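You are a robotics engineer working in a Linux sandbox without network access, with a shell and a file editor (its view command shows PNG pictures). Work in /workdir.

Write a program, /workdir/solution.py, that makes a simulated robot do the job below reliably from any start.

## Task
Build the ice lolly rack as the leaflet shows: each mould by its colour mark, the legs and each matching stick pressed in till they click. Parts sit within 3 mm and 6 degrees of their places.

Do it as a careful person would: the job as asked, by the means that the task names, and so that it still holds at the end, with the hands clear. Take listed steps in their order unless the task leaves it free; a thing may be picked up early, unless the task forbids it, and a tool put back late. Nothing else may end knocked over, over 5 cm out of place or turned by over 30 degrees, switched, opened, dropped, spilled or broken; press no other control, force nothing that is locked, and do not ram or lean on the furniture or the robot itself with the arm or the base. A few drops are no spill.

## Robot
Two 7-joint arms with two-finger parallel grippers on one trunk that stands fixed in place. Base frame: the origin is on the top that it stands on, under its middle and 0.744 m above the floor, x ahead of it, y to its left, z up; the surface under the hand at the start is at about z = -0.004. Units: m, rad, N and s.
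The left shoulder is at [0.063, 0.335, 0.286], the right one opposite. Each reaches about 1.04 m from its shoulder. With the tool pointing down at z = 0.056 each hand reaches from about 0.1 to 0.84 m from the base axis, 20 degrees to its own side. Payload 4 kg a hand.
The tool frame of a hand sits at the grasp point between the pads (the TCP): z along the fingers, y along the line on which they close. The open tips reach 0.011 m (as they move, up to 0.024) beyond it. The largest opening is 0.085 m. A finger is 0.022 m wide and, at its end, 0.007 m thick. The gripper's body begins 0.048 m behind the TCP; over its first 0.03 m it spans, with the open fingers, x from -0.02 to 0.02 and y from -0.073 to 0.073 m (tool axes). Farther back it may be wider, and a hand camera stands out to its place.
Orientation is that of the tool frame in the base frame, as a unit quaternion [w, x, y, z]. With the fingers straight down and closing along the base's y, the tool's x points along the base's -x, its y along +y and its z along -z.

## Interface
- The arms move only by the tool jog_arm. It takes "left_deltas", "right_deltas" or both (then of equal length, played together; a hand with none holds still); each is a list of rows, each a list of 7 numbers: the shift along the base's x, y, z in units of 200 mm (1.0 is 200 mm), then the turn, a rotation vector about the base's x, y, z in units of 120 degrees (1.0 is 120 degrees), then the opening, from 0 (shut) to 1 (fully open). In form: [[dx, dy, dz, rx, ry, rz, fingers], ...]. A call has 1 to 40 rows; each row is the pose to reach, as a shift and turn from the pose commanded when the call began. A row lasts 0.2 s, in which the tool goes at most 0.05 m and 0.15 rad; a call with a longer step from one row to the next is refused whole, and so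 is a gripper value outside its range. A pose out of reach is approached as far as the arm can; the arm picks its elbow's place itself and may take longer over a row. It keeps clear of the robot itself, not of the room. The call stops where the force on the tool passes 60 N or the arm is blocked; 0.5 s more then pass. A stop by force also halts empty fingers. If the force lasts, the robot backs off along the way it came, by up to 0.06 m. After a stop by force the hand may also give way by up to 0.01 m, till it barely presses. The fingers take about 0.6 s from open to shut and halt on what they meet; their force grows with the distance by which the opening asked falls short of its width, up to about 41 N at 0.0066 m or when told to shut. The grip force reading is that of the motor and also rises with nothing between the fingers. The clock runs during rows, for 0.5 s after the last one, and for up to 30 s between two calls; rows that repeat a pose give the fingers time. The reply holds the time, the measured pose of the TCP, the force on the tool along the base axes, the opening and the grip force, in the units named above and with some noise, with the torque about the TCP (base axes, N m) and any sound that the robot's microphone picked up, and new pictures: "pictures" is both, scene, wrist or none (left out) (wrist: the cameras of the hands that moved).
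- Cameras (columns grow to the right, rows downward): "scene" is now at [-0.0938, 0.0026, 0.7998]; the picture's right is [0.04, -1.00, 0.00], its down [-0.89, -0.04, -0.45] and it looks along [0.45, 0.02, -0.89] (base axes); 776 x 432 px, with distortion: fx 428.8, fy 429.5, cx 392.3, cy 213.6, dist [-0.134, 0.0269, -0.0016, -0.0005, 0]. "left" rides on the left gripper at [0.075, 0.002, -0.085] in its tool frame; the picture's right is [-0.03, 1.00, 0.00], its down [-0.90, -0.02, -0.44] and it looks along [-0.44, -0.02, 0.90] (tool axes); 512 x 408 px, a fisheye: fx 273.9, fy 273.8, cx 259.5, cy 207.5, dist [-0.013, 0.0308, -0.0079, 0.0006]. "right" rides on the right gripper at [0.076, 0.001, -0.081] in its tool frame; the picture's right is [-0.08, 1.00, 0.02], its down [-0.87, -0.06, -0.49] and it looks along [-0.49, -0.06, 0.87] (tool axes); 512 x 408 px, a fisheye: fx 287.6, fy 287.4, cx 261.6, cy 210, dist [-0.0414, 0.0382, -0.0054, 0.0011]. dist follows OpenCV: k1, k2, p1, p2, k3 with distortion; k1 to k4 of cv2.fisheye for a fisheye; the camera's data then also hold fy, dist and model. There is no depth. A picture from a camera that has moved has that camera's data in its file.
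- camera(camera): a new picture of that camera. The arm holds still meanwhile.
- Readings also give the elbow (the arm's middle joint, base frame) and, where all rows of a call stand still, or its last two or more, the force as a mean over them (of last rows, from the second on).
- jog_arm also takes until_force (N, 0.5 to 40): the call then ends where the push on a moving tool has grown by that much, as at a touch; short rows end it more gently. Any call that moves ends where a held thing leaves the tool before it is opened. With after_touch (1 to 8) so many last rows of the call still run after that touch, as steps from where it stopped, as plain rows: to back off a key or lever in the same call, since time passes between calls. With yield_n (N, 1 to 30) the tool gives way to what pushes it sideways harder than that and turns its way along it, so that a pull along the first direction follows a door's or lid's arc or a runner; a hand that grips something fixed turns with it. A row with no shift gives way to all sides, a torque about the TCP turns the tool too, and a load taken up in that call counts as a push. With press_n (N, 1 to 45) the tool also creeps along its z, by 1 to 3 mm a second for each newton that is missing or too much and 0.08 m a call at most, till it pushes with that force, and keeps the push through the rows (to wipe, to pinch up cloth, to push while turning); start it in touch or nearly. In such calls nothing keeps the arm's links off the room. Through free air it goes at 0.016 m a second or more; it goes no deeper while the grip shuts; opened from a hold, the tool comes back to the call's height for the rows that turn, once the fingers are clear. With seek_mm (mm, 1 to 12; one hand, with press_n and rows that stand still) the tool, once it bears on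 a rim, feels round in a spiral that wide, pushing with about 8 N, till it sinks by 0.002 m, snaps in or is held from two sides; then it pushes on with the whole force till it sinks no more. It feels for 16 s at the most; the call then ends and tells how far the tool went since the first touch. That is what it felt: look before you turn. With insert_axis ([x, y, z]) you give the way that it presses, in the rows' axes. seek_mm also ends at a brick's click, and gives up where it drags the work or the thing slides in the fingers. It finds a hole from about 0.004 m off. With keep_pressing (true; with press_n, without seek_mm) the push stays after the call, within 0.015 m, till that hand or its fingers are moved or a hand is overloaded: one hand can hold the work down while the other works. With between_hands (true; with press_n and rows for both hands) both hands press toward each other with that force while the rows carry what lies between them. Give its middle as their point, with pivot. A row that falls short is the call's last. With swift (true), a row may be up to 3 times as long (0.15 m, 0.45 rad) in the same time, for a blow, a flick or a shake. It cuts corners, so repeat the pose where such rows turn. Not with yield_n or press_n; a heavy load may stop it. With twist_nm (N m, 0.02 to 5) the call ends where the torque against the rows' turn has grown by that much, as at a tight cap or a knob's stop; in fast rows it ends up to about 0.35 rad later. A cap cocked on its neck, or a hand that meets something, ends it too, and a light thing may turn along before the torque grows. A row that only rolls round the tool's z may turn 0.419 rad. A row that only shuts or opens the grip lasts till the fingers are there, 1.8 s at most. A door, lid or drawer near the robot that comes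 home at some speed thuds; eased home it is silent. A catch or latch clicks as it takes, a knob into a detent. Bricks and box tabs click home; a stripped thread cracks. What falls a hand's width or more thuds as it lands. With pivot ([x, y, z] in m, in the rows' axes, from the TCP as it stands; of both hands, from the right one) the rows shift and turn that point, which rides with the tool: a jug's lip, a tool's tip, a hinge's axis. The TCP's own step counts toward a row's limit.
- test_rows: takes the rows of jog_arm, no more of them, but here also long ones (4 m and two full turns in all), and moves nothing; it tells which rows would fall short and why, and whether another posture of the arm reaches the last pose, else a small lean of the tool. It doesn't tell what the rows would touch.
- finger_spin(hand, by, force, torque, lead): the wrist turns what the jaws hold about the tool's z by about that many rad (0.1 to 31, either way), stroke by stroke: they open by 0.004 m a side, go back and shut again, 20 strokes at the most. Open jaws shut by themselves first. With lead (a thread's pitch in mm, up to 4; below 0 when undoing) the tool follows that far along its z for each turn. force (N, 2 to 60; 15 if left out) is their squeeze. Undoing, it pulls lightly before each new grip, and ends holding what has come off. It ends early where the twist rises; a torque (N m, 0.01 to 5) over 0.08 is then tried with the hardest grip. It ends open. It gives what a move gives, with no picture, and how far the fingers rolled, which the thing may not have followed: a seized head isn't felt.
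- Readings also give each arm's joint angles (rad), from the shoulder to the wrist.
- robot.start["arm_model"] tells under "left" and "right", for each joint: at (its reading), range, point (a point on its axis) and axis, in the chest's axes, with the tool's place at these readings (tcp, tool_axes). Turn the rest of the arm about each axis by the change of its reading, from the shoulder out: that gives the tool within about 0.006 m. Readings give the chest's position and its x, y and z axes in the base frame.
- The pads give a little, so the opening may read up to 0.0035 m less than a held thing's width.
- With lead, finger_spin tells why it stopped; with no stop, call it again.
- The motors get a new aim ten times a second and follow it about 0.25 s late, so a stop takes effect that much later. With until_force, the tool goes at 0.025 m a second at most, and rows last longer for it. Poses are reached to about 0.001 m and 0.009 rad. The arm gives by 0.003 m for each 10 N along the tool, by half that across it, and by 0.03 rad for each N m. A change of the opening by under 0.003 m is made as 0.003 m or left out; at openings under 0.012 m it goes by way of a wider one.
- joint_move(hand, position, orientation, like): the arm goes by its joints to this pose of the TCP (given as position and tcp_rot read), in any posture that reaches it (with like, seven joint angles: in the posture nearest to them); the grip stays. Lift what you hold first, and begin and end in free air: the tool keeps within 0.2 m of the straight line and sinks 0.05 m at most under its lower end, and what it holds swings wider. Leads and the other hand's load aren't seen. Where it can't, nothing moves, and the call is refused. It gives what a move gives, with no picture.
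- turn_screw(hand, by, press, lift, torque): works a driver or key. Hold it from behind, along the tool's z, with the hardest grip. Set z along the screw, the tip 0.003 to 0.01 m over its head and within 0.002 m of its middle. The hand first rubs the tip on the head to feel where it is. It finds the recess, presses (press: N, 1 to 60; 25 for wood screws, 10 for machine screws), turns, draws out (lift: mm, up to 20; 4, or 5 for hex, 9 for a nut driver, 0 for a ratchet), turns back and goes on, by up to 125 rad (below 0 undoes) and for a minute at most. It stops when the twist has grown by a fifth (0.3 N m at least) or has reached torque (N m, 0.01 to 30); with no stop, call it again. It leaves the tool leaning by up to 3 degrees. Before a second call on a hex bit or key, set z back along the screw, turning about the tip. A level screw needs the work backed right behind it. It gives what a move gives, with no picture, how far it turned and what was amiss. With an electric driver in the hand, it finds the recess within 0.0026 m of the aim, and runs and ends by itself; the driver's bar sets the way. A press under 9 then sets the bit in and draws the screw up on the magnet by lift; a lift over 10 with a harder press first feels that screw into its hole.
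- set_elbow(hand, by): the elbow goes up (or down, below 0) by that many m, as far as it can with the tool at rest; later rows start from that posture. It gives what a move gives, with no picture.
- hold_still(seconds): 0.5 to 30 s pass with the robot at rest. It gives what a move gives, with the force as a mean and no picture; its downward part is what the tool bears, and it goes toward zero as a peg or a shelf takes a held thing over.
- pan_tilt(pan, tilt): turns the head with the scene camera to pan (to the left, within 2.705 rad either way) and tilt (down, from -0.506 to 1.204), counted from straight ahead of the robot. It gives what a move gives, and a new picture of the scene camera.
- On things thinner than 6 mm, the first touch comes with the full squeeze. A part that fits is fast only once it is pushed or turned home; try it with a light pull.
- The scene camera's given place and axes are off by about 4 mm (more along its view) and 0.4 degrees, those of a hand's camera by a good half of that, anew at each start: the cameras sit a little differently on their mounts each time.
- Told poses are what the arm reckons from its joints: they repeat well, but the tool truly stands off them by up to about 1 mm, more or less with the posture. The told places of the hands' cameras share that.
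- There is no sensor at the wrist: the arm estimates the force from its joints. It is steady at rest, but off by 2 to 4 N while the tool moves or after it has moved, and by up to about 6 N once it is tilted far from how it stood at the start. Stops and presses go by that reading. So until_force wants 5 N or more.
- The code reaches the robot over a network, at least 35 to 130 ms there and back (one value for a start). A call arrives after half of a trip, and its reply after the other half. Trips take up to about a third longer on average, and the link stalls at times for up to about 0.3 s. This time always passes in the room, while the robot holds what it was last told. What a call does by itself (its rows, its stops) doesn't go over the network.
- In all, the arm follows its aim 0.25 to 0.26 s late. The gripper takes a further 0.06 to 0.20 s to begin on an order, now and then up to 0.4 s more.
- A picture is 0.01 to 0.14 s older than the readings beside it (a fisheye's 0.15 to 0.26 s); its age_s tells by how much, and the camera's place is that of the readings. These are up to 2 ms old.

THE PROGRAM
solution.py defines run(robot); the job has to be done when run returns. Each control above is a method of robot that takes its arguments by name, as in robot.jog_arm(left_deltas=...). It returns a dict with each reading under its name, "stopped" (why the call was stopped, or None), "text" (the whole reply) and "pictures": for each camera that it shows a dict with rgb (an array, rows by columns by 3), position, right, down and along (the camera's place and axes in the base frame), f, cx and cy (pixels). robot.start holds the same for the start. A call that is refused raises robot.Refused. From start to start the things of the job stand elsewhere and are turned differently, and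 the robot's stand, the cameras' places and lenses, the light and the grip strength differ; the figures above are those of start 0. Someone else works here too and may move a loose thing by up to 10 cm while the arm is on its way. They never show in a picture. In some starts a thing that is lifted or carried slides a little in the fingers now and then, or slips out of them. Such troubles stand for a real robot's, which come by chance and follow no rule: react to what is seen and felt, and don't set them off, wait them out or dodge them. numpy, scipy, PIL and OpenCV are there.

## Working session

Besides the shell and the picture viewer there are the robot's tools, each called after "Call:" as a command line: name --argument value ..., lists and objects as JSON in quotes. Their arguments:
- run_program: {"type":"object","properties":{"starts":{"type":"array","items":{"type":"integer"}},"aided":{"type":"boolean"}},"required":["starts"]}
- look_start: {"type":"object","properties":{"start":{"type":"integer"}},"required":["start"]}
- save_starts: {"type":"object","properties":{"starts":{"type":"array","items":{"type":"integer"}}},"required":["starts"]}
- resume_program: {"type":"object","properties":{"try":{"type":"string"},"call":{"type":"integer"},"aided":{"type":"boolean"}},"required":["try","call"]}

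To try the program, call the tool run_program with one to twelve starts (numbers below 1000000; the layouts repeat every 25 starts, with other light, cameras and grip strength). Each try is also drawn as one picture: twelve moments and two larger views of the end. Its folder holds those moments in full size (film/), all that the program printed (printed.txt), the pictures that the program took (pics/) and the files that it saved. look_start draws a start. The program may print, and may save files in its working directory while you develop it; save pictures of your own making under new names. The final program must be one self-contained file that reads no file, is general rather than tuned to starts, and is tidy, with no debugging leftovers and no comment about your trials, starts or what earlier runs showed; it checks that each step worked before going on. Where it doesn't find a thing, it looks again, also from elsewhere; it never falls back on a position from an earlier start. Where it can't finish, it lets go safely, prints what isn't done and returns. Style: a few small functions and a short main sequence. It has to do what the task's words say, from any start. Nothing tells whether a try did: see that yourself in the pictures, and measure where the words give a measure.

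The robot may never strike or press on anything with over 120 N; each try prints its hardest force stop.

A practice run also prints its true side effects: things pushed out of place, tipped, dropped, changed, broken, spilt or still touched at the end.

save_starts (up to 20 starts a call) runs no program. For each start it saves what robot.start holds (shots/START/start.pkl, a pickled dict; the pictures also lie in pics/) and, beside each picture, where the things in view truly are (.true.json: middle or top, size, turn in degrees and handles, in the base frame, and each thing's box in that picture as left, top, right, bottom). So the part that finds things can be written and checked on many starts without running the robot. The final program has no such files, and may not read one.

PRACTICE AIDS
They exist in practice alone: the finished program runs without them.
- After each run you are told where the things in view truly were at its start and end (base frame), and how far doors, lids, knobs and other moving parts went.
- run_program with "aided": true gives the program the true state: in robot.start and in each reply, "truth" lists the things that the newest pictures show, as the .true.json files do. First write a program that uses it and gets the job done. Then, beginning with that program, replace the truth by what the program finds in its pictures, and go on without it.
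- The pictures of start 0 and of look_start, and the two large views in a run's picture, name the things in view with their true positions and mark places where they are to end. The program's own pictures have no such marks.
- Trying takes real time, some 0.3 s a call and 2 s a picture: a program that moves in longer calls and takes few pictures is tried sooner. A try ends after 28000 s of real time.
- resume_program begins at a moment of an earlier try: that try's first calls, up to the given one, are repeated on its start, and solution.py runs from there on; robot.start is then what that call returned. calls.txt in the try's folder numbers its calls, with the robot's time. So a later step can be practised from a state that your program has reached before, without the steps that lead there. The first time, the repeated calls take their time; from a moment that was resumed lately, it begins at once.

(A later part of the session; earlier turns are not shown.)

```bash
cd /workdir && python brief.py 025 | grep -v REFUSED | cut -c1-170; cat debug.py; cat lg.sh; cat brief.py
```

```text
== 025_start114 [1110 2295] END handovers 7 laydowns 5
    plate | [208 430]    SHORT left want (316.8,96.4,190.3 yaw 91.1 tilt 179.5) got (315.2,97.3,187.4 yaw 90.2 tilt 179.7) [1.011, 0.241, 0.337, 2.019, -0.103, 0.894, -2.
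    teal stick | [514 1026] PRINT the teal stick has turned in the fingers; trying again
    teal stick | [517 1035]    SHORT left want (197.9,654.6,69.5 yaw 67.5 tilt 179.9) got (195.1,647.6,77.0 yaw 67.6 tilt 179.6) [-0.607, 0.572, 0.787, 2.173, -0.675, 0.6
    orange stick | [870 1776]    left {} pos [0.4398, 0.0066, 0.3131] F [-0.8, 0.5, 0.4] open 0.0 heard thud the held thing left the tool
    orange stick | [870 1776] PRINT the orange stick slipped out of the fingers; trying again
    orange stick | [897 1833] PRINT something is in the way to the orange stick; trying again
    orange stick | [910 1864] PRINT something is in the way to the orange stick; trying again
    orange stick | [923 1896] PRINT something is in the way to the orange stick; trying again
    orange stick | [940 1936]    SHORT left want (413.0,-93.3,134.4 yaw -96.9 tilt 179.7) got (412.3,-96.0,134.6 yaw -96.8 tilt 179.8) [0.672, 0.766, -0.379, 1.353, 0.295
== 025_start200 [961 1985] END handovers 4 laydowns 4
    teal mould | [314 649]    SHORT right want (373.2,11.3,193.1 yaw 6.9 tilt 179.9) got (373.1,11.2,190.6 yaw 6.9 tilt 179.8) [0.822, 0.473, -0.009, 1.634, 0.007, 1.031,
    blue stick | [557 1116] PRINT the blue stick is caught; trying again
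    yellow stick | [878 1810] PRINT something is in the way to the yellow stick; trying again
== 025_start201 [857 1746] END handovers 4 laydowns 2
    pink stick | [613 1206]    SHORT left want (339.0,314.5,29.6 yaw 48.7 tilt 180.0) got (337.8,314.4,32.8 yaw 47.9 tilt 179.6) [0.103, 0.525, 0.068, 2.41, -0.169, 0.204
    pink stick | [614 1207]    left {'until_force': 10} pos [0.3382, 0.3138, 0.0395] F [0.8, 0.4, 2.1] open 0.014 heard None the held thing left the tool
    pink stick | [616 1210] PRINT the pink stick is caught; trying again
    pink stick | [643 1275]    SHORT left want (534.1,654.7,30.6 yaw 6.5 tilt 179.6) got (533.4,654.8,28.2 yaw 6.5 tilt 179.6) [-0.604, 0.923, 0.002, 1.347, -0.007, 0.876
    pink stick | [715 1440]    SHORT right want (421.1,61.1,205.6 yaw 32.5 tilt 177.6) got (419.2,56.9,203.2 yaw 32.5 tilt 178.6) [0.871, 0.583, 0.089, 1.396, -0.058, 1.1
== 025_start206 [909 1857] END handovers 3 laydowns 2
    leg | [102 213]    left {} pos [0.2407, 0.3743, 0.1514] F [-2.4, -2.4, 0.3] open 0.0 heard None the held thing left the tool
    leg | [102 213] PRINT the leg slipped out of the fingers; trying again
    leg | [150 309]    SHORT left want (216.7,50.5,150.6 yaw -86.8 tilt 160.2) got (217.4,48.0,150.8 yaw -86.8 tilt 160.7) [0.956, 0.492, -0.297, 1.859, 0.251, 1.15, 0.13
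    leg | [195 394]    SHORT left want (459.1,67.1,89.4 yaw -87.0 tilt 170.4) got (458.3,64.1,90.8 yaw -87.2 tilt 170.5) [0.677, 0.714, 0.017, 1.58, 0.138, 0.963, 0.771] 
    teal mould | [312 627]    SHORT right want (423.0,31.6,188.4 yaw 93.0 tilt 179.7) got (423.4,31.2,185.5 yaw 93.0 tilt 179.7) [0.852, 0.585, 0.122, 1.457, -0.079, 1.10
    pink mould | [391 779]    right {} pos [0.4033, -0.0435, 0.3003] F [0.4, 0.5, -0.7] open 0.0 heard thud the held thing left the tool
    pink mould | [391 779] PRINT the pink mould slipped out of the fingers; trying again
    red mould | [463 913]    SHORT right want (419.4,107.6,187.7 yaw 93.5 tilt 179.8) got (418.8,107.8,184.3 yaw 93.5 tilt 179.7) [0.862, 0.709, -0.035, 1.227, 0.021, 1.2
    orange mould | [492 966]    SHORT right want (364.1,105.7,184.5 yaw 92.7 tilt 179.7) got (363.4,105.4,181.1 yaw 92.7 tilt 179.6) [0.925, 0.632, -0.054, 1.386, 0.03, 1
    yellow stick | [877 1798]    SHORT right want (306.1,100.2,159.2 yaw 93.7 tilt 179.1) got (304.2,100.1,156.3 yaw 93.7 tilt 179.4) [0.974, 0.583, -0.122, 1.574, 0.08, 
== 025_start207 [850 1757] END handovers 4 laydowns 2
    leg | [180 380]    SHORT left want (353.2,284.3,25.7 yaw -88.5 tilt 167.4) got (351.5,283.0,30.6 yaw -88.8 tilt 167.2) [0.332, 0.592, -0.049, 2.283, 0.583, 0.428, 0.6
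== 025_start208 [843 1760] END handovers 3 laydowns 2
    yellow mould | [424 844]    SHORT right want (310.0,71.7,191.6 yaw 0.3 tilt 179.8) got (309.8,71.2,188.7 yaw 0.3 tilt 179.9) [1.0, 0.496, -0.014, 1.599, 0.007, 1.045,
    green stick | [841 1758]    SHORT left want (314.7,11.4,215.0 yaw 1.0 tilt 178.3) got (315.8,6.1,215.6 yaw 1.1 tilt 178.5) [0.913, 0.332, -0.003, 1.768, 0.028, 1.03, 
== 025_start215 [940 1921] END handovers 4 laydowns 4
    leg | [130 269] PRINT something is in the way to the pink stick; trying again
== 025_start217 [861 1714] END handovers 3 laydowns 3
    green stick | [859 1712]    SHORT left want (302.6,-23.6,215.4 yaw -2.4 tilt 179.3) got (299.2,-25.8,216.7 yaw -2.4 tilt 179.3) [0.576, 0.442, -0.565, 1.677, 0.248, 1
== 025_start219 [814 1874] END handovers 1 laydowns 11
    | [106 222]    SHORT right want (590.0,-194.8,169.4 yaw 8.5 tilt 170.2) got (589.7,-195.1,166.1 yaw 8.6 tilt 170.1) [0.414, 0.576, 0.25, 1.571, -0.173, 0.843, 0.04] [
    leg | [149 300]    left {} pos [0.3113, 0.1975, 0.2999] F [-0.5, 0.5, -1.1] open 0.0 heard thud the held thing left the tool
    leg | [149 300] PRINT the leg slipped out of the fingers; trying again
    teal mould | [397 857]    SHORT left want (160.4,593.6,31.0 yaw 56.4 tilt 179.9) got (159.5,594.8,33.8 yaw 56.5 tilt 179.7) [-1.103, 0.525, 0.15, 2.395, -0.337, 0.234
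    teal mould | [398 860] PRINT the fingers missed the teal mould; trying again
    teal mould | [399 862]    SHORT left want (159.5,594.8,300.0 yaw 56.5 tilt 179.7) got (160.1,593.4,297.1 yaw 56.5 tilt 179.9) [-0.813, -0.054, 0.382, 1.943, 0.019, 1.
    teal mould | [430 939] PRINT something is in the way to the teal mould; trying again
    teal mould | [571 1284] PRINT the teal mould cannot be stood up; trying again
    teal mould | [643 1462] PRINT something is in the way to the teal mould; trying again
    teal mould | [779 1789] PRINT the teal mould cannot be stood up; trying again
    teal mould | [813 1872] PRINT stopped, as something is in the way to the teal mould; not built in: teal mould, blue mould, purple mould, pink mould, red mould, orange
== 025_start220 [1123 2336] END handovers 10 laydowns 8
    pink stick | [737 1533]    SHORT right want (268.9,-334.2,207.8 yaw -5.8 tilt 178.9) got (271.7,-338.2,209.3 yaw -5.8 tilt 179.3) [-0.096, -0.106, -0.037, 2.307, -0.0
    yellow stick | [820 1714]    SHORT right want (443.4,-187.2,497.1 yaw 35.6 tilt 170.2) got (413.4,-218.8,493.4 yaw 27.6 tilt 172.5) [0.431, 0.272, 0.157, 0.946, 0.003
    yellow stick | [824 1727] PRINT the right arm did not get where it should; trying again
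    yellow stick | [876 1831]    SHORT right want (444.1,-187.8,496.1 yaw 35.6 tilt 170.1) got (413.5,-219.8,492.5 yaw 27.4 tilt 172.3) [0.419, 0.276, 0.148, 0.944, 0.0, 
    yellow stick | [880 1844] PRINT the right arm did not get where it should; trying again
    yellow stick | [932 1948]    SHORT right want (443.2,-187.7,496.3 yaw 35.5 tilt 170.2) got (414.8,-218.0,492.7 yaw 28.0 tilt 172.6) [0.436, 0.274, 0.166, 0.944, 0.0, 
    yellow stick | [936 1959] PRINT the right arm did not get where it should; trying again
    yellow stick | [986 2057]    SHORT right want (442.9,-187.4,497.1 yaw 35.7 tilt 170.3) got (414.0,-217.1,493.3 yaw 27.9 tilt 172.5) [0.438, 0.276, 0.166, 0.942, -0.00
    yellow stick | [990 2069] PRINT the right arm did not get where it should; trying again
    yellow stick | [1040 2167]    SHORT right want (443.5,-187.1,497.1 yaw 35.6 tilt 170.5) got (415.1,-217.4,493.2 yaw 28.4 tilt 172.6) [0.428, 0.278, 0.15, 0.937, 0.003
    yellow stick | [1044 2180] PRINT the right arm did not get where it should; trying again
    yellow stick | [1094 2279]    SHORT right want (443.4,-187.4,496.7 yaw 35.4 tilt 170.1) got (413.4,-219.0,492.9 yaw 27.4 tilt 172.2) [0.44, 0.274, 0.168, 0.946, 0.003
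    yellow stick | [1098 2291] PRINT stopped, as the right arm did not get where it should; not built in: yellow stick, green stick
== 025_start222 [793 1577] END handovers 3 laydowns 7
    teal mould | [271 558]    SHORT right want (327.4,201.5,190.8 yaw 1.7 tilt 179.6) got (326.7,201.3,187.6 yaw 1.6 tilt 179.7) [1.164, 0.773, 0.134, 1.091, -0.101, 1.28
    blue mould | [301 613]    SHORT right want (328.2,146.5,190.5 yaw 1.9 tilt 179.8) got (327.8,146.4,187.7 yaw 1.8 tilt 179.9) [1.056, 0.656, -0.003, 1.314, 0.005, 1.17
    orange mould | [413 820]    SHORT right want (252.2,144.2,191.0 yaw 1.7 tilt 179.9) got (252.1,144.1,187.5 yaw 2.3 tilt 179.8) [1.203, 0.579, 0.03, 1.454, -0.016, 1.1
    pink stick | [711 1445] PRINT the pink stick did not go home; trying again
    pink stick | [758 1528]    SHORT left want (334.5,36.3,300.0 yaw 1.9 tilt 179.6) got (333.8,39.2,299.9 yaw 2.1 tilt 177.5) [0.967, 0.255, 0.175, 1.587, -0.017, 1.337,
    pink stick | [760 1530]    SHORT left want (334.5,36.3,258.7 yaw 1.9 tilt 179.6) got (335.9,32.2,274.1 yaw 1.9 tilt 179.5) [0.946, 0.26, 0.168, 1.665, -0.051, 1.213, 
    pink stick | [761 1531]    SHORT left want (334.5,36.3,258.7 yaw 1.9 tilt 179.6) got (336.8,31.4,271.5 yaw 2.1 tilt 178.8) [0.939, 0.258, 0.166, 1.679, -0.059, 1.194,
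    pink stick | [761 1531] PRINT the left arm did not get where it should; trying again
    pink stick | [762 1532]    SHORT left want (336.8,31.4,300.0 yaw 2.1 tilt 178.8) got (332.9,39.5,271.8 yaw 2.1 tilt 178.9) [0.927, 0.255, 0.164, 1.682, -0.063, 1.216,
    pink stick | [762 1532] PRINT the left arm did not get where it should; trying again
    pink stick | [764 1534]    SHORT left want (303.8,57.3,258.7 yaw 1.9 tilt 179.6) got (307.2,50.7,278.3 yaw 1.7 tilt 178.6) [0.958, 0.169, 0.14, 1.77, -0.028, 1.18, -0
    pink stick | [764 1534] PRINT the left arm did not get where it should; trying again
    pink stick | [765 1535]    SHORT left want (307.2,50.7,300.0 yaw 1.7 tilt 178.6) got (303.8,55.9,281.6 yaw 1.8 tilt 179.4) [0.949, 0.169, 0.138, 1.758, -0.035, 1.216,
    pink stick | [766 1536]    SHORT left want (307.2,50.7,300.0 yaw 1.7 tilt 178.6) got (306.5,51.5,297.3 yaw 1.7 tilt 179.3) [0.955, 0.159, 0.133, 1.716, -0.023, 1.255,
    pink stick | [766 1536] PRINT the left arm did not get where it should; trying again
    pink stick | [767 1537]    SHORT left want (303.8,57.3,258.7 yaw 1.9 tilt 179.6) got (305.4,52.2,278.7 yaw 2.0 tilt 179.1) [0.949, 0.169, 0.129, 1.768, -0.028, 1.19, 
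    pink stick | [767 1537] PRINT stopped, as the left arm did not get where it should; not built in: pink stick, red stick, orange stick, yellow stick, green stick
    pink stick | [768 1538]    SHORT left want (305.4,52.2,300.0 yaw 2.0 tilt 179.1) got (304.5,56.8,282.3 yaw 1.8 tilt 179.4) [0.941, 0.164, 0.127, 1.761, -0.03, 1.211, 
    pink stick | [773 1549]    SHORT left want (486.8,660.3,133.2 yaw -14.0 tilt 179.1) got (491.0,662.1,151.0 yaw -14.2 tilt 179.1) [-0.672, 0.689, -0.005, 1.382, -0.016
    pink stick | [774 1550]    SHORT left want (486.8,660.3,133.2 yaw -14.0 tilt 179.1) got (491.6,660.1,142.5 yaw -13.9 tilt 178.3) [-0.675, 0.691, -0.009, 1.41, -0.023,
    pink stick | [774 1550] PRINT the left arm did not get where it should; trying again
    pink stick | [775 1551]    SHORT left want (491.6,660.1,300.0 yaw -13.9 tilt 178.3) got (482.5,658.5,273.2 yaw -13.7 tilt 178.9) [-0.67, 0.579, 0.0, 1.169, -0.012, 1.
    pink stick | [775 1551] PRINT the left arm did not get where it should; trying again
    pink stick | [778 1556]    SHORT left want (487.1,659.7,132.4 yaw -69.5 tilt 178.9) got (488.3,660.3,141.7 yaw -69.6 tilt 179.0) [-0.764, 0.717, -0.194, 1.379, 0.152,
    pink stick | [779 1557]    SHORT left want (487.1,659.7,132.4 yaw -69.5 tilt 178.9) got (488.8,660.9,141.7 yaw -69.6 tilt 179.2) [-0.766, 0.717, -0.195, 1.379, 0.152,
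    pink stick | [779 1557] PRINT the left arm did not get where it should; trying again
    pink stick | [780 1559]    SHORT left want (488.8,660.9,300.0 yaw -69.6 tilt 179.2) got (485.7,658.9,281.8 yaw -69.6 tilt 178.8) [-0.771, 0.602, -0.216, 1.119, 0.122,
    pink stick | [782 1561]    SHORT left want (486.4,660.0,132.0 yaw -64.2 tilt 179.2) got (488.1,661.1,140.7 yaw -64.2 tilt 179.5) [-0.763, 0.714, -0.182, 1.386, 0.136,
    pink stick | [783 1562]    SHORT left want (486.4,660.0,132.0 yaw -64.2 tilt 179.2) got (488.6,660.7,140.4 yaw -64.2 tilt 179.5) [-0.757, 0.714, -0.178, 1.388, 0.141,
    pink stick | [783 1562] PRINT the left arm did not get where it should; trying again
    pink stick | [784 1564]    SHORT left want (488.6,660.7,300.0 yaw -64.2 tilt 179.5) got (484.9,658.9,282.7 yaw -64.2 tilt 178.9) [-0.757, 0.593, -0.195, 1.127, 0.115,
    pink stick | [786 1566]    SHORT left want (486.6,659.9,131.8 yaw -61.6 tilt 179.4) got (488.2,661.1,140.0 yaw -61.6 tilt 179.4) [-0.752, 0.712, -0.171, 1.391, 0.138,
    pink stick | [787 1567]    SHORT left want (486.6,659.9,131.8 yaw -61.6 tilt 179.4) got (487.9,661.0,139.9 yaw -61.6 tilt 179.4) [-0.752, 0.71, -0.171, 1.398, 0.138, 
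    pink stick | [787 1567] PRINT the left arm did not get where it should; trying again
    pink stick | [788 1569]    SHORT left want (487.9,661.0,300.0 yaw -61.6 tilt 179.4) got (484.6,658.9,283.7 yaw -61.6 tilt 179.1) [-0.756, 0.588, -0.188, 1.131, 0.112,
    pink stick | [792 1576]    SHORT left want (486.4,660.5,132.3 yaw 48.3 tilt 179.5) got (487.7,661.8,139.1 yaw 48.2 tilt 179.9) [-0.543, 0.702, 0.211, 1.408, -0.159, 1
    pink stick | [793 1577]    SHORT left want (486.4,660.5,132.3 yaw 48.3 tilt 179.5) got (487.9,662.2,139.0 yaw 48.5 tilt 179.8) [-0.543, 0.703, 0.213, 1.405, -0.161, 1
== 025_start224 [272 597] END handovers 0 laydowns 4
    leg | [218 497]    SHORT right want (339.0,-103.8,159.0 yaw 0.6 tilt 180.0) got (338.8,-103.9,158.7 yaw 0.7 tilt 178.2) [0.635, 0.307, -0.028, 2.033, -0.021, 0.782, -
    leg | [221 503]    SHORT right want (311.1,-324.3,135.7 yaw 0.7 tilt 180.0) got (307.3,-325.5,138.0 yaw -1.0 tilt 179.1) [0.337, 0.147, 0.34, 2.374, -0.056, 0.628, 0.
    leg | [224 508]    SHORT right want (330.0,-628.3,330.0 yaw 0.0 tilt 180.0) got (334.1,-618.6,325.1 yaw 4.8 tilt 175.6) [-0.26, 0.314, 0.798, 1.51, -0.236, 1.489, 1.1
    leg | [228 514]    SHORT right want (330.0,-628.3,330.0 yaw 0.0 tilt 180.0) got (329.4,-625.0,327.9 yaw 0.7 tilt 178.0) [-0.81, 0.241, 0.04, 1.511, -0.019, 1.424, 0.8
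    leg | [248 554]    SHORT right want (468.2,-351.0,300.0 yaw 0.6 tilt 180.0) got (469.3,-358.1,306.1 yaw -1.6 tilt 174.4) [-0.201, 0.23, -0.246, 1.611, 0.152, 1.264, -
    leg | [250 557]    right {} pos [0.4842, -0.3451, 0.1954] F [0.1, -1.2, -9.2] open 0.0067 heard None the force on the tool passed its limit at 70 N (the readings are 
    leg | [250 557]    SHORT right want (468.2,-351.0,136.0 yaw 0.6 tilt 180.0) got (484.2,-345.1,195.4 yaw 1.1 tilt 173.8) [-0.215, 0.372, -0.318, 1.817, 0.255, 0.923, -
    leg | [250 557] PRINT the right arm did not get where it should; trying again
    leg | [251 558]    SHORT right want (484.2,-345.1,300.0 yaw 1.1 tilt 173.8) got (483.1,-345.6,297.2 yaw 1.1 tilt 174.2) [-0.229, 0.258, -0.318, 1.609, 0.171, 1.225, -
    leg | [253 561]    SHORT right want (437.9,-329.3,136.0 yaw 0.6 tilt 180.0) got (447.0,-322.3,159.7 yaw 1.7 tilt 174.1) [-0.209, 0.379, -0.391, 1.965, 0.328, 0.812, -
    leg | [253 561] PRINT the right arm did not get where it should; trying again
    leg | [254 563]    SHORT right want (447.0,-322.3,300.0 yaw 1.7 tilt 174.1) got (438.6,-329.1,277.3 yaw 0.8 tilt 179.7) [-0.356, 0.23, -0.443, 1.721, 0.11, 1.211, -0.
    leg | [254 563] PRINT the right arm did not get where it should; trying again
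    leg | [256 567]    SHORT right want (437.9,-329.3,136.0 yaw 0.6 tilt 180.0) got (440.1,-319.3,156.5 yaw 0.4 tilt 174.7) [-0.206, 0.379, -0.393, 1.976, 0.319, 0.813, -
    leg | [256 567] PRINT the right arm did not get where it should; trying again
    leg | [257 568]    SHORT right want (440.1,-319.3,300.0 yaw 0.4 tilt 174.7) got (436.7,-329.3,278.3 yaw 0.5 tilt 179.8) [-0.44, 0.243, -0.548, 1.716, 0.134, 1.223, -0
    leg | [257 568] PRINT the right arm did not get where it should; trying again
    leg | [259 571]    SHORT right want (437.9,-329.3,136.0 yaw 0.6 tilt 180.0) got (440.0,-319.6,156.1 yaw 0.6 tilt 175.0) [-0.264, 0.396, -0.468, 1.967, 0.356, 0.833, -
    leg | [259 571] PRINT stopped, as the right arm did not get where it should; not built in: leg, plate, teal mould, blue mould, purple mould, pink mould, red mould, or
    leg | [260 573]    SHORT right want (440.0,-319.6,300.0 yaw 0.6 tilt 175.0) got (438.0,-329.9,279.6 yaw 0.7 tilt 179.6) [-0.429, 0.246, -0.536, 1.705, 0.131, 1.232, -
    leg | [260 573] PRINT the right arm did not get where it should; trying again
    leg | [263 579]    right {} pos [0.5998, -0.5786, 0.1678] F [1.0, 0.3, 5.9] open 0.0064 heard None the arm was blocked
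    leg | [263 579]    SHORT right want (581.7,-579.7,114.8 yaw -60.1 tilt 179.6) got (599.8,-578.6,167.8 yaw -60.3 tilt 174.5) [-0.426, 0.819, -0.089, 1.072, 0.162, 1.29
    leg | [263 579] PRINT the right arm did not get where it should; trying again
    leg | [264 581]    SHORT right want (599.8,-578.6,300.0 yaw -60.3 tilt 174.5) got (598.0,-576.9,288.1 yaw -60.5 tilt 176.4) [-0.435, 0.742, -0.087, 0.829, 0.117, 1.59
    leg | [268 590]    SHORT right want (584.2,-584.0,115.2 yaw -165.0 tilt 174.6) got (587.9,-591.0,150.4 yaw -163.8 tilt 171.3) [-0.417, 0.888, 0.22, 1.0, -0.26, 1.4, -
    leg | [268 590] PRINT the right arm did not get where it should; trying again
    leg | [269 592]    SHORT right want (587.9,-591.0,300.0 yaw -163.8 tilt 171.3) got (581.6,-584.6,264.9 yaw -164.7 tilt 175.2) [-0.379, 0.75, 0.257, 0.895, -0.22, 1.58
    leg | [269 592] PRINT the right arm did not get where it should; trying again
    leg | [271 595]    SHORT right want (583.6,-582.0,115.7 yaw -157.1 tilt 175.3) got (593.8,-584.1,150.2 yaw -157.3 tilt 171.6) [-0.414, 0.887, 0.195, 1.0, -0.244, 1.38
    leg | [271 595] PRINT the right arm did not get where it should; trying again
    leg | [272 597]    SHORT right want (593.8,-584.1,300.0 yaw -157.3 tilt 171.6) got (583.5,-581.7,265.4 yaw -157.5 tilt 175.2) [-0.382, 0.752, 0.23, 0.887, -0.199, 1.5
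# ======== debug wrapper
import pickle as _pk, time as _time, traceback as _tb, sys as _sys
np.set_printoptions(suppress=True, precision=4, linewidth=200)
_D = {'n': 0, 'calls': 0, 'truth': {}, 'clock': 0, 'scene': None}
def _log(*a):
    with open('log.txt', 'a') as f: _print(f"[{_D['calls']} {_D['clock']:.0f}]", *a, file=f)
_print = print
def print(*a): _log('PRINT', *a)
def _p(F): return 'None' if F is None else f"({F[0,3]*1e3:.1f},{F[1,3]*1e3:.1f},{F[2,3]*1e3:.1f} yaw {np.degrees(bearing(F[:,0])):.1f} tilt {np.degrees(tilt_of(F)):.1f})"
def _err(thing, F=None):
    F = thing.frame if F is None else F
    if F is None: return ''
    pts = thing.bulk.points; c = apply(F, (pts.min(0) + pts.max(0)) / 2)
    ts = [t for t in _D['truth'].values() if thing.name in t['name']]
    if not ts: return ''
    t = min(ts, key=lambda t: norm(c - t['centre']))
    return f"err {((c - t['centre']) * 1e3).round(1)} dyaw {wrap(np.degrees(bearing(F[:,0])) - t.get('turn', t.get('yaw', 0)), 90):.1f} truetilt {t.get('tilt')} age {_D['n'] - t['n']}"
class _Robot:
    def __init__(s, r): s._r = r; s.start = r.start; s.Refused = r.Refused; _D['last'] = r.start
    def __getattr__(s, name):
        def call(**kw):
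            try: rep = getattr(s._r, name)(**kw)
            except s.Refused as e: _log('   REFUSED', name, str(e)[:200], _D['last'][kw.get('hand', 'left') + '_joint angles']); raise
            _D['calls'] += 1; _D['clock'] = rep.get('clock', 0)
            if rep.get('truth'):
                if any('leg' in t['name'] for t in rep['truth']):
                    new = [t for t in rep['truth'] if 'leg' in t['name']]
                    if len(new) == 2: _D['truth'] = {k: t for k, t in _D['truth'].items() if 'leg' not in t['name']}
                for t in rep['truth']: _D['truth'][t['name'], round(t['centre'][1], 2) if 'leg' in t['name'] else 0] = dict(t, n=_D['n'] + 1)
            h = kw.get('hand') or ('left' if 'left_deltas' in kw else 'right')
            opts = {k: v for k, v in kw.items() if 'deltas' not in k and k not in ('pictures', 'insert_axis')}
            if name == 'set_elbow': _log('   set_elbow', h, _D['last'][h + '_elbow'], '->', rep[h + '_elbow'], np.subtract(rep[h + '_position'], _D['last'][h + '_position']) * 1e3, rep['stopped'])
            elif name == 'joint_move': _log('   joint_move', h, _D['last'][h + '_joint angles'], '->', rep[h + '_joint angles'], (np.subtract(rep[h + '_position'], kw['position']) * 1e3).round(1), rep['stopped'])
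            elif opts or rep.get('stopped') or rep.get('heard'):
                _log('  ', h, opts, 'pos', rep[h + '_position'], 'F', rep[h + '_ft_force'], 'open', rep[h + '_opening'], 'heard', rep.get('heard'), str(rep.get('stopped')).split('): ')[-1].split('; the comm')[0].replace('the force on the tool changed by as much as was asked', 'TOUCH'))
            if h == 'right' and _D['scene'] and rep['right_elbow'][1] < _D['scene'].middle[1] - 0.53: _log('   ELBOW', rep['right_elbow'], _D['scene'].middle)
            _D['last'] = rep
            return rep
        return call
def _wrap(owner, name, after=None, before=None):
    g = globals(); old = getattr(owner, name) if owner else g[name]
    def new(*a, **k):
        if before: before(*a, **k)
        t = _time.time(); out = old(*a, **k); _D['dt'] = _time.time() - t
        if after: after(out, *a, **k)
        return out
    setattr(owner, name, new) if owner else g.__setitem__(name, new)
def _state():
    sc = _D['scene']
    return dict(things=[(t.name, t.frame, t.built) for t in sc.things], table=sc.table, middle=sc.middle, size=_D.get('size'),
                hands={h.name: dict(error=h.camera_error, part=sc.things.index(h.part) if h.part else None, hold=h.hold, grip=h.jaws, purpose=h.purpose, aim=h.aim) for h in sc.hands})
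def _looked(view, hand):
    P = dict(hand.reply['pictures'][hand.name]); P['rgb'] = cv2.imencode('.png', P['rgb'])[1]
    P.update(tool=hand.tool, opening=hand.opening, hand=hand.name, truth=hand.reply.get('truth'), state=_state(), call=_D['calls'])
    _D['n'] += 1; view.n = _D['n']; _pk.dump(P, open(f"v{_D['n']:03d}.pkl", 'wb'))
    _log('  view', _D['n'], hand.name, _p(hand.tool))
_wrap(Hand, 'look', _looked)
_wrap(Hand, 'calibrate', lambda o, h, v: _log('calib', h.name, h.camera_error * 1e3))
def _played(ok, hand, frames, **k):
    if not ok and _sys._getframe(2).f_code.co_name != 'rub' and not k.get('until_force') and not k.get('press_n'): _log('   SHORT', hand.name, 'want', _p(frames[-1]), 'got', _p(hand.tool), hand.reply[hand.name + '_joint angles'], [l for l in hand.reply['text'].split('\n') if not l.startswith(('left_', 'right_', 'chest', 'clock', 'head'))])
_wrap(Hand, 'play', _played)
_wrap(Hand, 'rub', lambda o, h, g: _log('   rub', round(o * 1e3, 1)))
_wrap(Scene, 'find_rack', before=lambda sc: _log('FIND_RACK'))
_wrap(Hand, 'feel', lambda o, h, g: _log('  feel left', round(o * 1e3, 1)))
_wrap(Scene, '__init__', lambda o, s, r: _D.update(scene=s))
_wrap(Scene, 'measure_base', lambda o, s, *a: (_D.update(size=o), _log('base', o, _p(s.base.frame), 'table', s.table)))
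_wrap(Scene, 'map_ground', lambda o, s, *a: _pk.dump((s.bare, s.spots), open('ground.pkl', 'wb')))
def _fitted(m, shape, frame, views, *a, **k):
    who = _sys._getframe(2).f_code.co_name
    if who in ('recognise', '<listcomp>', 'calibrate') or not _D['scene']: return
    if who == 'check': who = _sys._getframe(3).f_code.co_name
    if who == 'still_there': who = _sys._getframe(4).f_code.co_name
    th = [t for t in _D['scene'].things if shape in [l.shape for l in (t.look, t.fallen, t.mouth) if l]]
    d, r = change(frame, m.frame)
    _log('  fit', who, th[0].name if th else '?', f'sup {m.support:.2f} seen {m.seen:.0f}', 'moved', (d * 1e3).round(1), np.degrees(r).round(1), _err(th[0], m.frame) if th else '')
_wrap(None, 'fit', _fitted)
_wrap(None, 'recognise', lambda m, look, *a: [_log('  recognise', th.name, 'FALLEN' * (look is th.fallen), f"sup {m.support:.2f} seen {m.seen:.0f}", _p(m.frame), _err(th, m.frame), f"{_D['dt']:.1f}s") for th in _D['scene'].things if look is th.look or look is th.fallen])
_wrap(None, 'best_grip', lambda g, sc, part, *a: _log('  grip', part.name, 'NONE') if g.hand is None else _log('  grip', part.name, g.hand.name, _p(g.tool), f"w {g.width*1e3:.1f} cost {g.cost:.2f} crowd {crowding(sc, g.tool, g.width):.2f} out {(change(g.tool,g.out@g.tool)[0][:2]*1e3).round()} {np.degrees(bearing(g.out[:,0])):.0f} {g.purpose} at {(apply(inv(part.frame) @ g.tool, (0, 0, .024)) * 1e3).round()} {_D['dt']:.1f}s"))
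_wrap(None, 'grasp', lambda o, part, g: _log('  grasped', part.name, g.hand.opening, 'expected', round(g.width, 4)))
for _n in ('build_in', 'hand_over', 'lay_down', 'line_up', 'make_room'):
    _wrap(None, _n, before=lambda sc, *a, _n=_n: _log(_n.upper(), *[getattr(x, 'name', x) for x in a]))
_run = run
def run(robot):
    try: _run(_Robot(robot))
    except Exception: _log(_tb.format_exc()); _print('CRASH')
    _log('END')
# lg.sh run from to : log lines between call numbers
awk -v a=$2 -v b=$3 '{n=substr($1,2)+0; if(n>=a&&n<=b)print}' /workdir/runs/$1*/log.txt | grep -v "${4:-zzzz}" | cut -c1-${5:-200}
import sys,glob,re
for d in sorted(sum([glob.glob('/workdir/runs/'+a+'*') for a in sys.argv[1:]],[])):
    L=open(d+'/log.txt').read().split('\n'); print('==',d.split('/')[-1],L[-2][:60],'handovers',sum('HAND_OVER' in l for l in L),'laydowns',sum('LAY_DOWN' in l for l in L))
    cur=''
    for l in L:
        if 'BUILD_IN' in l: cur=l.split('BUILD_IN')[1]
        if any(k in l for k in ('PRINT','REFUSED','SHORT','ELBOW','Error','blocked','left the tool','thud','passed')): print('  ',cur,'|',re.sub(r', "(left|right) joints allow.*','',l)[:330])
```

```bash
cd /workdir; sh lg.sh 025_start222 660 760 'joint_move\|REFUSED' 210
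```

```text
[661 1331]   view 84 left (432.7,66.4,211.3 yaw -41.1 tilt 179.7)
[666 1339]   view 85 left (432.4,66.3,211.3 yaw -126.8 tilt 179.9)
[666 1339]   fit inspect pink stick sup 0.74 seen 160 moved [ 0.  -0.4  0.2] [1.4 0.3 0.1] err [0.5 0.6 2.5] dyaw -0.5 truetilt 106 age 20
[666 1339]   grip pink stick left (456.9,104.8,44.3 yaw -121.4 tilt 180.0) w 14.8 cost 0.28 crowd 0.00 out [0. 0.] 0 pass at [ -0.  -9. -45.] 0.2s
[669 1349]    left {'until_force': 8} pos [0.4572, 0.1052, 0.0626] F [0.8, 0.0, 0.3] open 0.0244 heard None None
[670 1353]    left {'until_force': 6} pos [0.4568, 0.1048, 0.0442] F [0.8, -0.4, 0.7] open 0.0244 heard None None
[670 1353]   feel left 0.2
[671 1355]   grasped pink stick 0.0148 expected 0.0148
[672 1357]    left {'until_force': 10} pos [0.4574, 0.1052, 0.0585] F [1.5, 0.6, -3.9] open 0.0148 heard None None
[674 1361] HAND_OVER
[682 1380]   grip pink stick right (440.4,-190.1,426.1 yaw 35.7 tilt 179.8) w 11.0 cost 0.12 crowd 0.00 out [0. 0.] 0 seat at [ 0. -0. 12.] 0.0s
[685 1384]   view 86 right (440.2,-189.8,496.0 yaw 35.7 tilt 179.5)
[685 1384]   fit take_over pink stick sup 0.49 seen 72 moved [ 0.8 -0.3  0.6] [ 0.1 -0.1 -2.1] err [   3.  -264.3  363.3] dyaw -25.4 truetilt 106 age 21
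[685 1384]   grip pink stick right (441.1,-190.4,426.8 yaw 33.6 tilt 179.8) w 11.0 cost 0.11 crowd 0.00 out [0. 0.] 0 seat at [-0. -0. 12.] 0.0s
[687 1388]    right {'until_force': 8} pos [0.441, -0.1907, 0.4449] F [2.5, 0.4, 0.5] open 0.0212 heard None None
[688 1393]    right {'until_force': 6} pos [0.4414, -0.1908, 0.4269] F [2.3, 1.5, 1.5] open 0.0212 heard None None
[688 1393]   feel left 0.5
[689 1394]   grasped pink stick 0.0112 expected 0.011
[695 1410] LINE_UP right
[702 1423]   view 87 right (302.4,58.0,257.1 yaw 1.4 tilt 179.7)
[702 1423]   fit line_up pink stick sup 0.70 seen 34 moved [-1.1  0.  -1.2] [-0.   0.3  0. ] err [-137.   -15.8  192.5] dyaw 32.4 truetilt 106 age 22
[702 1423]   fit line_up pink mould sup 0.84 seen 52 moved [-0.2  0.   0. ] [-0.  -0.  -0.1] err [ 0.8 -0.   1. ] dyaw -0.3 truetilt 0 age 0
[704 1428]    right {'until_force': 8} pos [0.3344, 0.0366, 0.1762] F [1.3, -0.1, 2.9] open 0.0112 heard None TOUCH
[704 1428]   feel left 20.7
[705 1432]    right {'press_n': 10, 'seek_mm': 7} pos [0.3345, 0.0363, 0.1697] F [0.8, -0.8, 1.4] open 0.0112 heard None it sank and bears again, or is held from two sides
[706 1434]    right {'press_n': 18} pos [0.3374, 0.0375, 0.1623] F [0.7, -4.2, 17.7] open 0.0108 heard None None
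[707 1437]    right {'press_n': 30} pos [0.3377, 0.0377, 0.1619] F [-0.4, -7.6, 31.6] open 0.0108 heard None None
[708 1440]    right {'press_n': 45} pos [0.3377, 0.0378, 0.1618] F [-3.0, -10.9, 45.0] open 0.0108 heard None None
[709 1442]    right {'press_n': 1} pos [0.3343, 0.0363, 0.1626] F [1.4, 0.0, 1.2] open 0.0108 heard None None
[711 1445] PRINT the pink stick did not go home; trying again
[712 1446] BUILD_IN pink stick
[712 1446]   grip pink stick left (333.0,37.0,158.3 yaw 1.7 tilt 179.9) w 11.0 cost 0.17 crowd 0.00 out [0. 0.] 0 seat at [ 0.  0. 12.] 0.0s
[718 1457]   view 88 left (332.9,37.0,211.5 yaw -84.5 tilt 180.0)
[723 1464]   view 89 left (332.5,37.1,211.6 yaw 1.8 tilt 179.7)
[723 1464]   fit inspect pink stick sup 0.51 seen 78 moved [ 0.2 -0.4  0.6] [-0.3  0.1  0.4] err [-104.9  -37.5   95.5] dyaw 33.1 truetilt 106 age 24
[723 1464]   grip pink stick left (333.2,36.8,159.0 yaw 2.1 tilt 179.6) w 11.0 cost 0.17 crowd 0.00 out [0. 0.] 0 seat at [-0. -0. 12.] 0.0s
[726 1470]    left {'until_force': 8} pos [0.3331, 0.0367, 0.1772] F [-0.4, -1.7, 2.3] open 0.0208 heard None None
[727 1474]    left {'until_force': 6} pos [0.3334, 0.0367, 0.1591] F [0.3, -1.8, 0.2] open 0.0208 heard None None
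[727 1474]   feel left 0.3
[728 1476]   grasped pink stick 0.0108 expected 0.011
[730 1479] LINE_UP left
[732 1480]   view 90 left (302.7,57.7,256.7 yaw 1.8 tilt 179.5)
[732 1480]   fit line_up pink stick sup 0.36 seen 43 moved [-0.5  0.  -1.4] [ 0.  -0.1  0. ] err [-136.2  -16.6  191.8] dyaw 32.8 truetilt 106 age 25
[732 1480]   fit line_up pink mould sup 0.39 seen 52 moved [ 2.6 -1.   0. ] [ 0.   0.  -0.6] err [ 32.4 -21.  -97. ] dyaw -0.9 truetilt 0 age 0
[732 1480] FIND_RACK
[738 1492]   view 91 right (329.8,71.9,311.2 yaw -49.7 tilt 179.9)
[745 1502]   view 92 right (316.5,171.7,211.4 yaw 64.6 tilt 179.9)
[752 1513]   view 93 right (230.8,118.1,211.2 yaw 179.4 tilt 179.8)
[752 1513]   fit find_rack plate sup 0.89 seen 165 moved [ 0.3 -0.9  0. ] [-0.   0.   0.3] err [-0.5 -0.1 -0.6] dyaw 0.2 truetilt 0 age 0
[758 1528]    left {} pos [0.3338, 0.0392, 0.2999] F [0.6, 7.9, 3.5] open 0.0152 heard snap None
[758 1528]    SHORT left want (334.5,36.3,300.0 yaw 1.9 tilt 179.6) got (333.8,39.2,299.9 yaw 2.1 tilt 177.5) [0.967, 0.255, 0.175, 1.587, -0.017, 1.337, -0.829] ["left joints allow a turn about the tool's z of
[760 1530]    SHORT left want (334.5,36.3,258.7 yaw 1.9 tilt 179.6) got (335.9,32.2,274.1 yaw 1.9 tilt 179.5) [0.946, 0.26, 0.168, 1.665, -0.051, 1.213, -0.803] ["left joints allow a turn about the tool's z of:
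```

```bash
cd /workdir && grep -n "press_n\|LINE_UP\|BUILD_IN\|feel left" runs/025_start222/log.txt | awk '/teal stick/{f=1} f' | cut -c1-200 | head -60; grep -B12 -A3 "press_n': 18" runs/025_start222/log.txt | grep "until_force" | tail -12 | cut -c1-170
```

```text
756:[472 927] BUILD_IN teal stick
764:[486 955]   feel left 0.8
766:[489 960] LINE_UP left
771:[494 968]   feel left 41.1
772:[495 970]    left {'press_n': 18} pos [0.3281, 0.202, 0.1677] F [-0.6, -0.1, 10.3] open 0.0108 heard None None
773:[496 973]    left {'press_n': 30} pos [0.3284, 0.2014, 0.1581] F [-4.1, 1.4, 30.5] open 0.0108 heard snap None
774:[497 976]    left {'press_n': 1} pos [0.3281, 0.2016, 0.1582] F [0.2, 0.3, 1.0] open 0.0108 heard None None
775:[500 979] BUILD_IN blue stick
783:[513 1010]   feel left 0.3
797:[532 1053]   feel left 0.7
803:[539 1070] LINE_UP right
808:[548 1088]   feel left 33.2
809:[549 1091]    right {'press_n': 18} pos [0.3298, 0.147, 0.1619] F [2.4, -1.2, 7.5] open 0.0108 heard None None
810:[550 1093]    right {'press_n': 30} pos [0.3301, 0.1474, 0.1572] F [-2.4, -8.3, 29.9] open 0.0108 heard snap None
811:[551 1096]    right {'press_n': 1} pos [0.3296, 0.1469, 0.158] F [2.2, 0.2, 0.4] open 0.0108 heard None None
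812:[554 1100] BUILD_IN purple stick
821:[571 1144]   feel left 0.3
827:[580 1166]   feel left 2.3
869:[610 1223]   feel left 0.3
885:[631 1270]   feel left 0.4
891:[638 1287] LINE_UP right
897:[648 1306]   feel left 40.2
898:[649 1308]    right {'press_n': 18} pos [0.3323, 0.0926, 0.1874] F [0.2, -4.1, 17.6] open 0.0108 heard None None
899:[650 1311]    right {'press_n': 30} pos [0.3319, 0.0926, 0.1598] F [-2.6, -6.7, 21.6] open 0.0108 heard None None
900:[651 1314]    right {'press_n': 45} pos [0.3324, 0.0924, 0.1585] F [-4.4, -12.8, 44.3] open 0.0108 heard snap None
901:[652 1316]    right {'press_n': 1} pos [0.3322, 0.0924, 0.1594] F [3.0, -0.9, 0.7] open 0.0108 heard None None
902:[655 1320] BUILD_IN pink stick
910:[670 1353]   feel left 0.2
924:[688 1393]   feel left 0.5
930:[695 1410] LINE_UP right
935:[704 1428]   feel left 20.7
936:[705 1432]    right {'press_n': 10, 'seek_mm': 7} pos [0.3345, 0.0363, 0.1697] F [0.8, -0.8, 1.4] open 0.0112 heard None it sank and bears again, or is held from two sides
937:[706 1434]    right {'press_n': 18} pos [0.3374, 0.0375, 0.1623] F [0.7, -4.2, 17.7] open 0.0108 heard None None
938:[707 1437]    right {'press_n': 30} pos [0.3377, 0.0377, 0.1619] F [-0.4, -7.6, 31.6] open 0.0108 heard None None
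939:[708 1440]    right {'press_n': 45} pos [0.3377, 0.0378, 0.1618] F [-3.0, -10.9, 45.0] open 0.0108 heard None None
940:[709 1442]    right {'press_n': 1} pos [0.3343, 0.0363, 0.1626] F [1.4, 0.0, 1.2] open 0.0108 heard None None
942:[712 1446] BUILD_IN pink stick
950:[727 1474]   feel left 0.3
952:[730 1479] LINE_UP left
972:[763 1533] BUILD_IN pink stick
973:[763 1533] LINE_UP left
979:[766 1536] BUILD_IN pink stick
980:[766 1536] LINE_UP left
[148 322]    left {'until_force': 12} pos [0.3076, 0.237, 0.1082] F [0.0, 0.2, -2.0] open 0.0064 heard None None
[149 325]    left {'until_force': 12} pos [0.2953, 0.2374, 0.1036] F [2.4, 0.1, -2.9] open 0.0064 heard None None
[188 396]    left {'until_force': 6} pos [0.3148, -0.003, 0.1123] F [1.2, -0.7, -1.6] open 0.0064 heard None None
[189 398]    left {'until_force': 12} pos [0.3056, -0.0034, 0.1088] F [0.8, -1.5, -1.9] open 0.0064 heard None None
[190 400]    left {'until_force': 12} pos [0.3124, -0.0035, 0.1082] F [-1.1, -1.8, -2.5] open 0.0064 heard None None
[191 403]    left {'until_force': 12} pos [0.2994, -0.0034, 0.103] F [1.3, -2.3, -0.1] open 0.0064 heard None None
[485 951]    left {'until_force': 8} pos [0.4202, 0.3304, 0.13] F [1.3, -0.1, 1.7] open 0.0208 heard None None
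[486 955]    left {'until_force': 6} pos [0.4209, 0.3301, 0.1124] F [1.9, 0.7, 1.4] open 0.0208 heard None None
[494 968]    left {'until_force': 8} pos [0.3283, 0.2015, 0.196] F [0.3, -0.9, -2.3] open 0.0108 heard None TOUCH
[548 1088]    right {'until_force': 8} pos [0.3296, 0.1466, 0.1865] F [2.4, -0.3, 1.2] open 0.0108 heard None TOUCH
[648 1306]    right {'until_force': 8} pos [0.3324, 0.0923, 0.1972] F [2.5, 1.4, 1.1] open 0.0108 heard None TOUCH
[704 1428]    right {'until_force': 8} pos [0.3344, 0.0366, 0.1762] F [1.3, -0.1, 2.9] open 0.0112 heard None TOUCH
```

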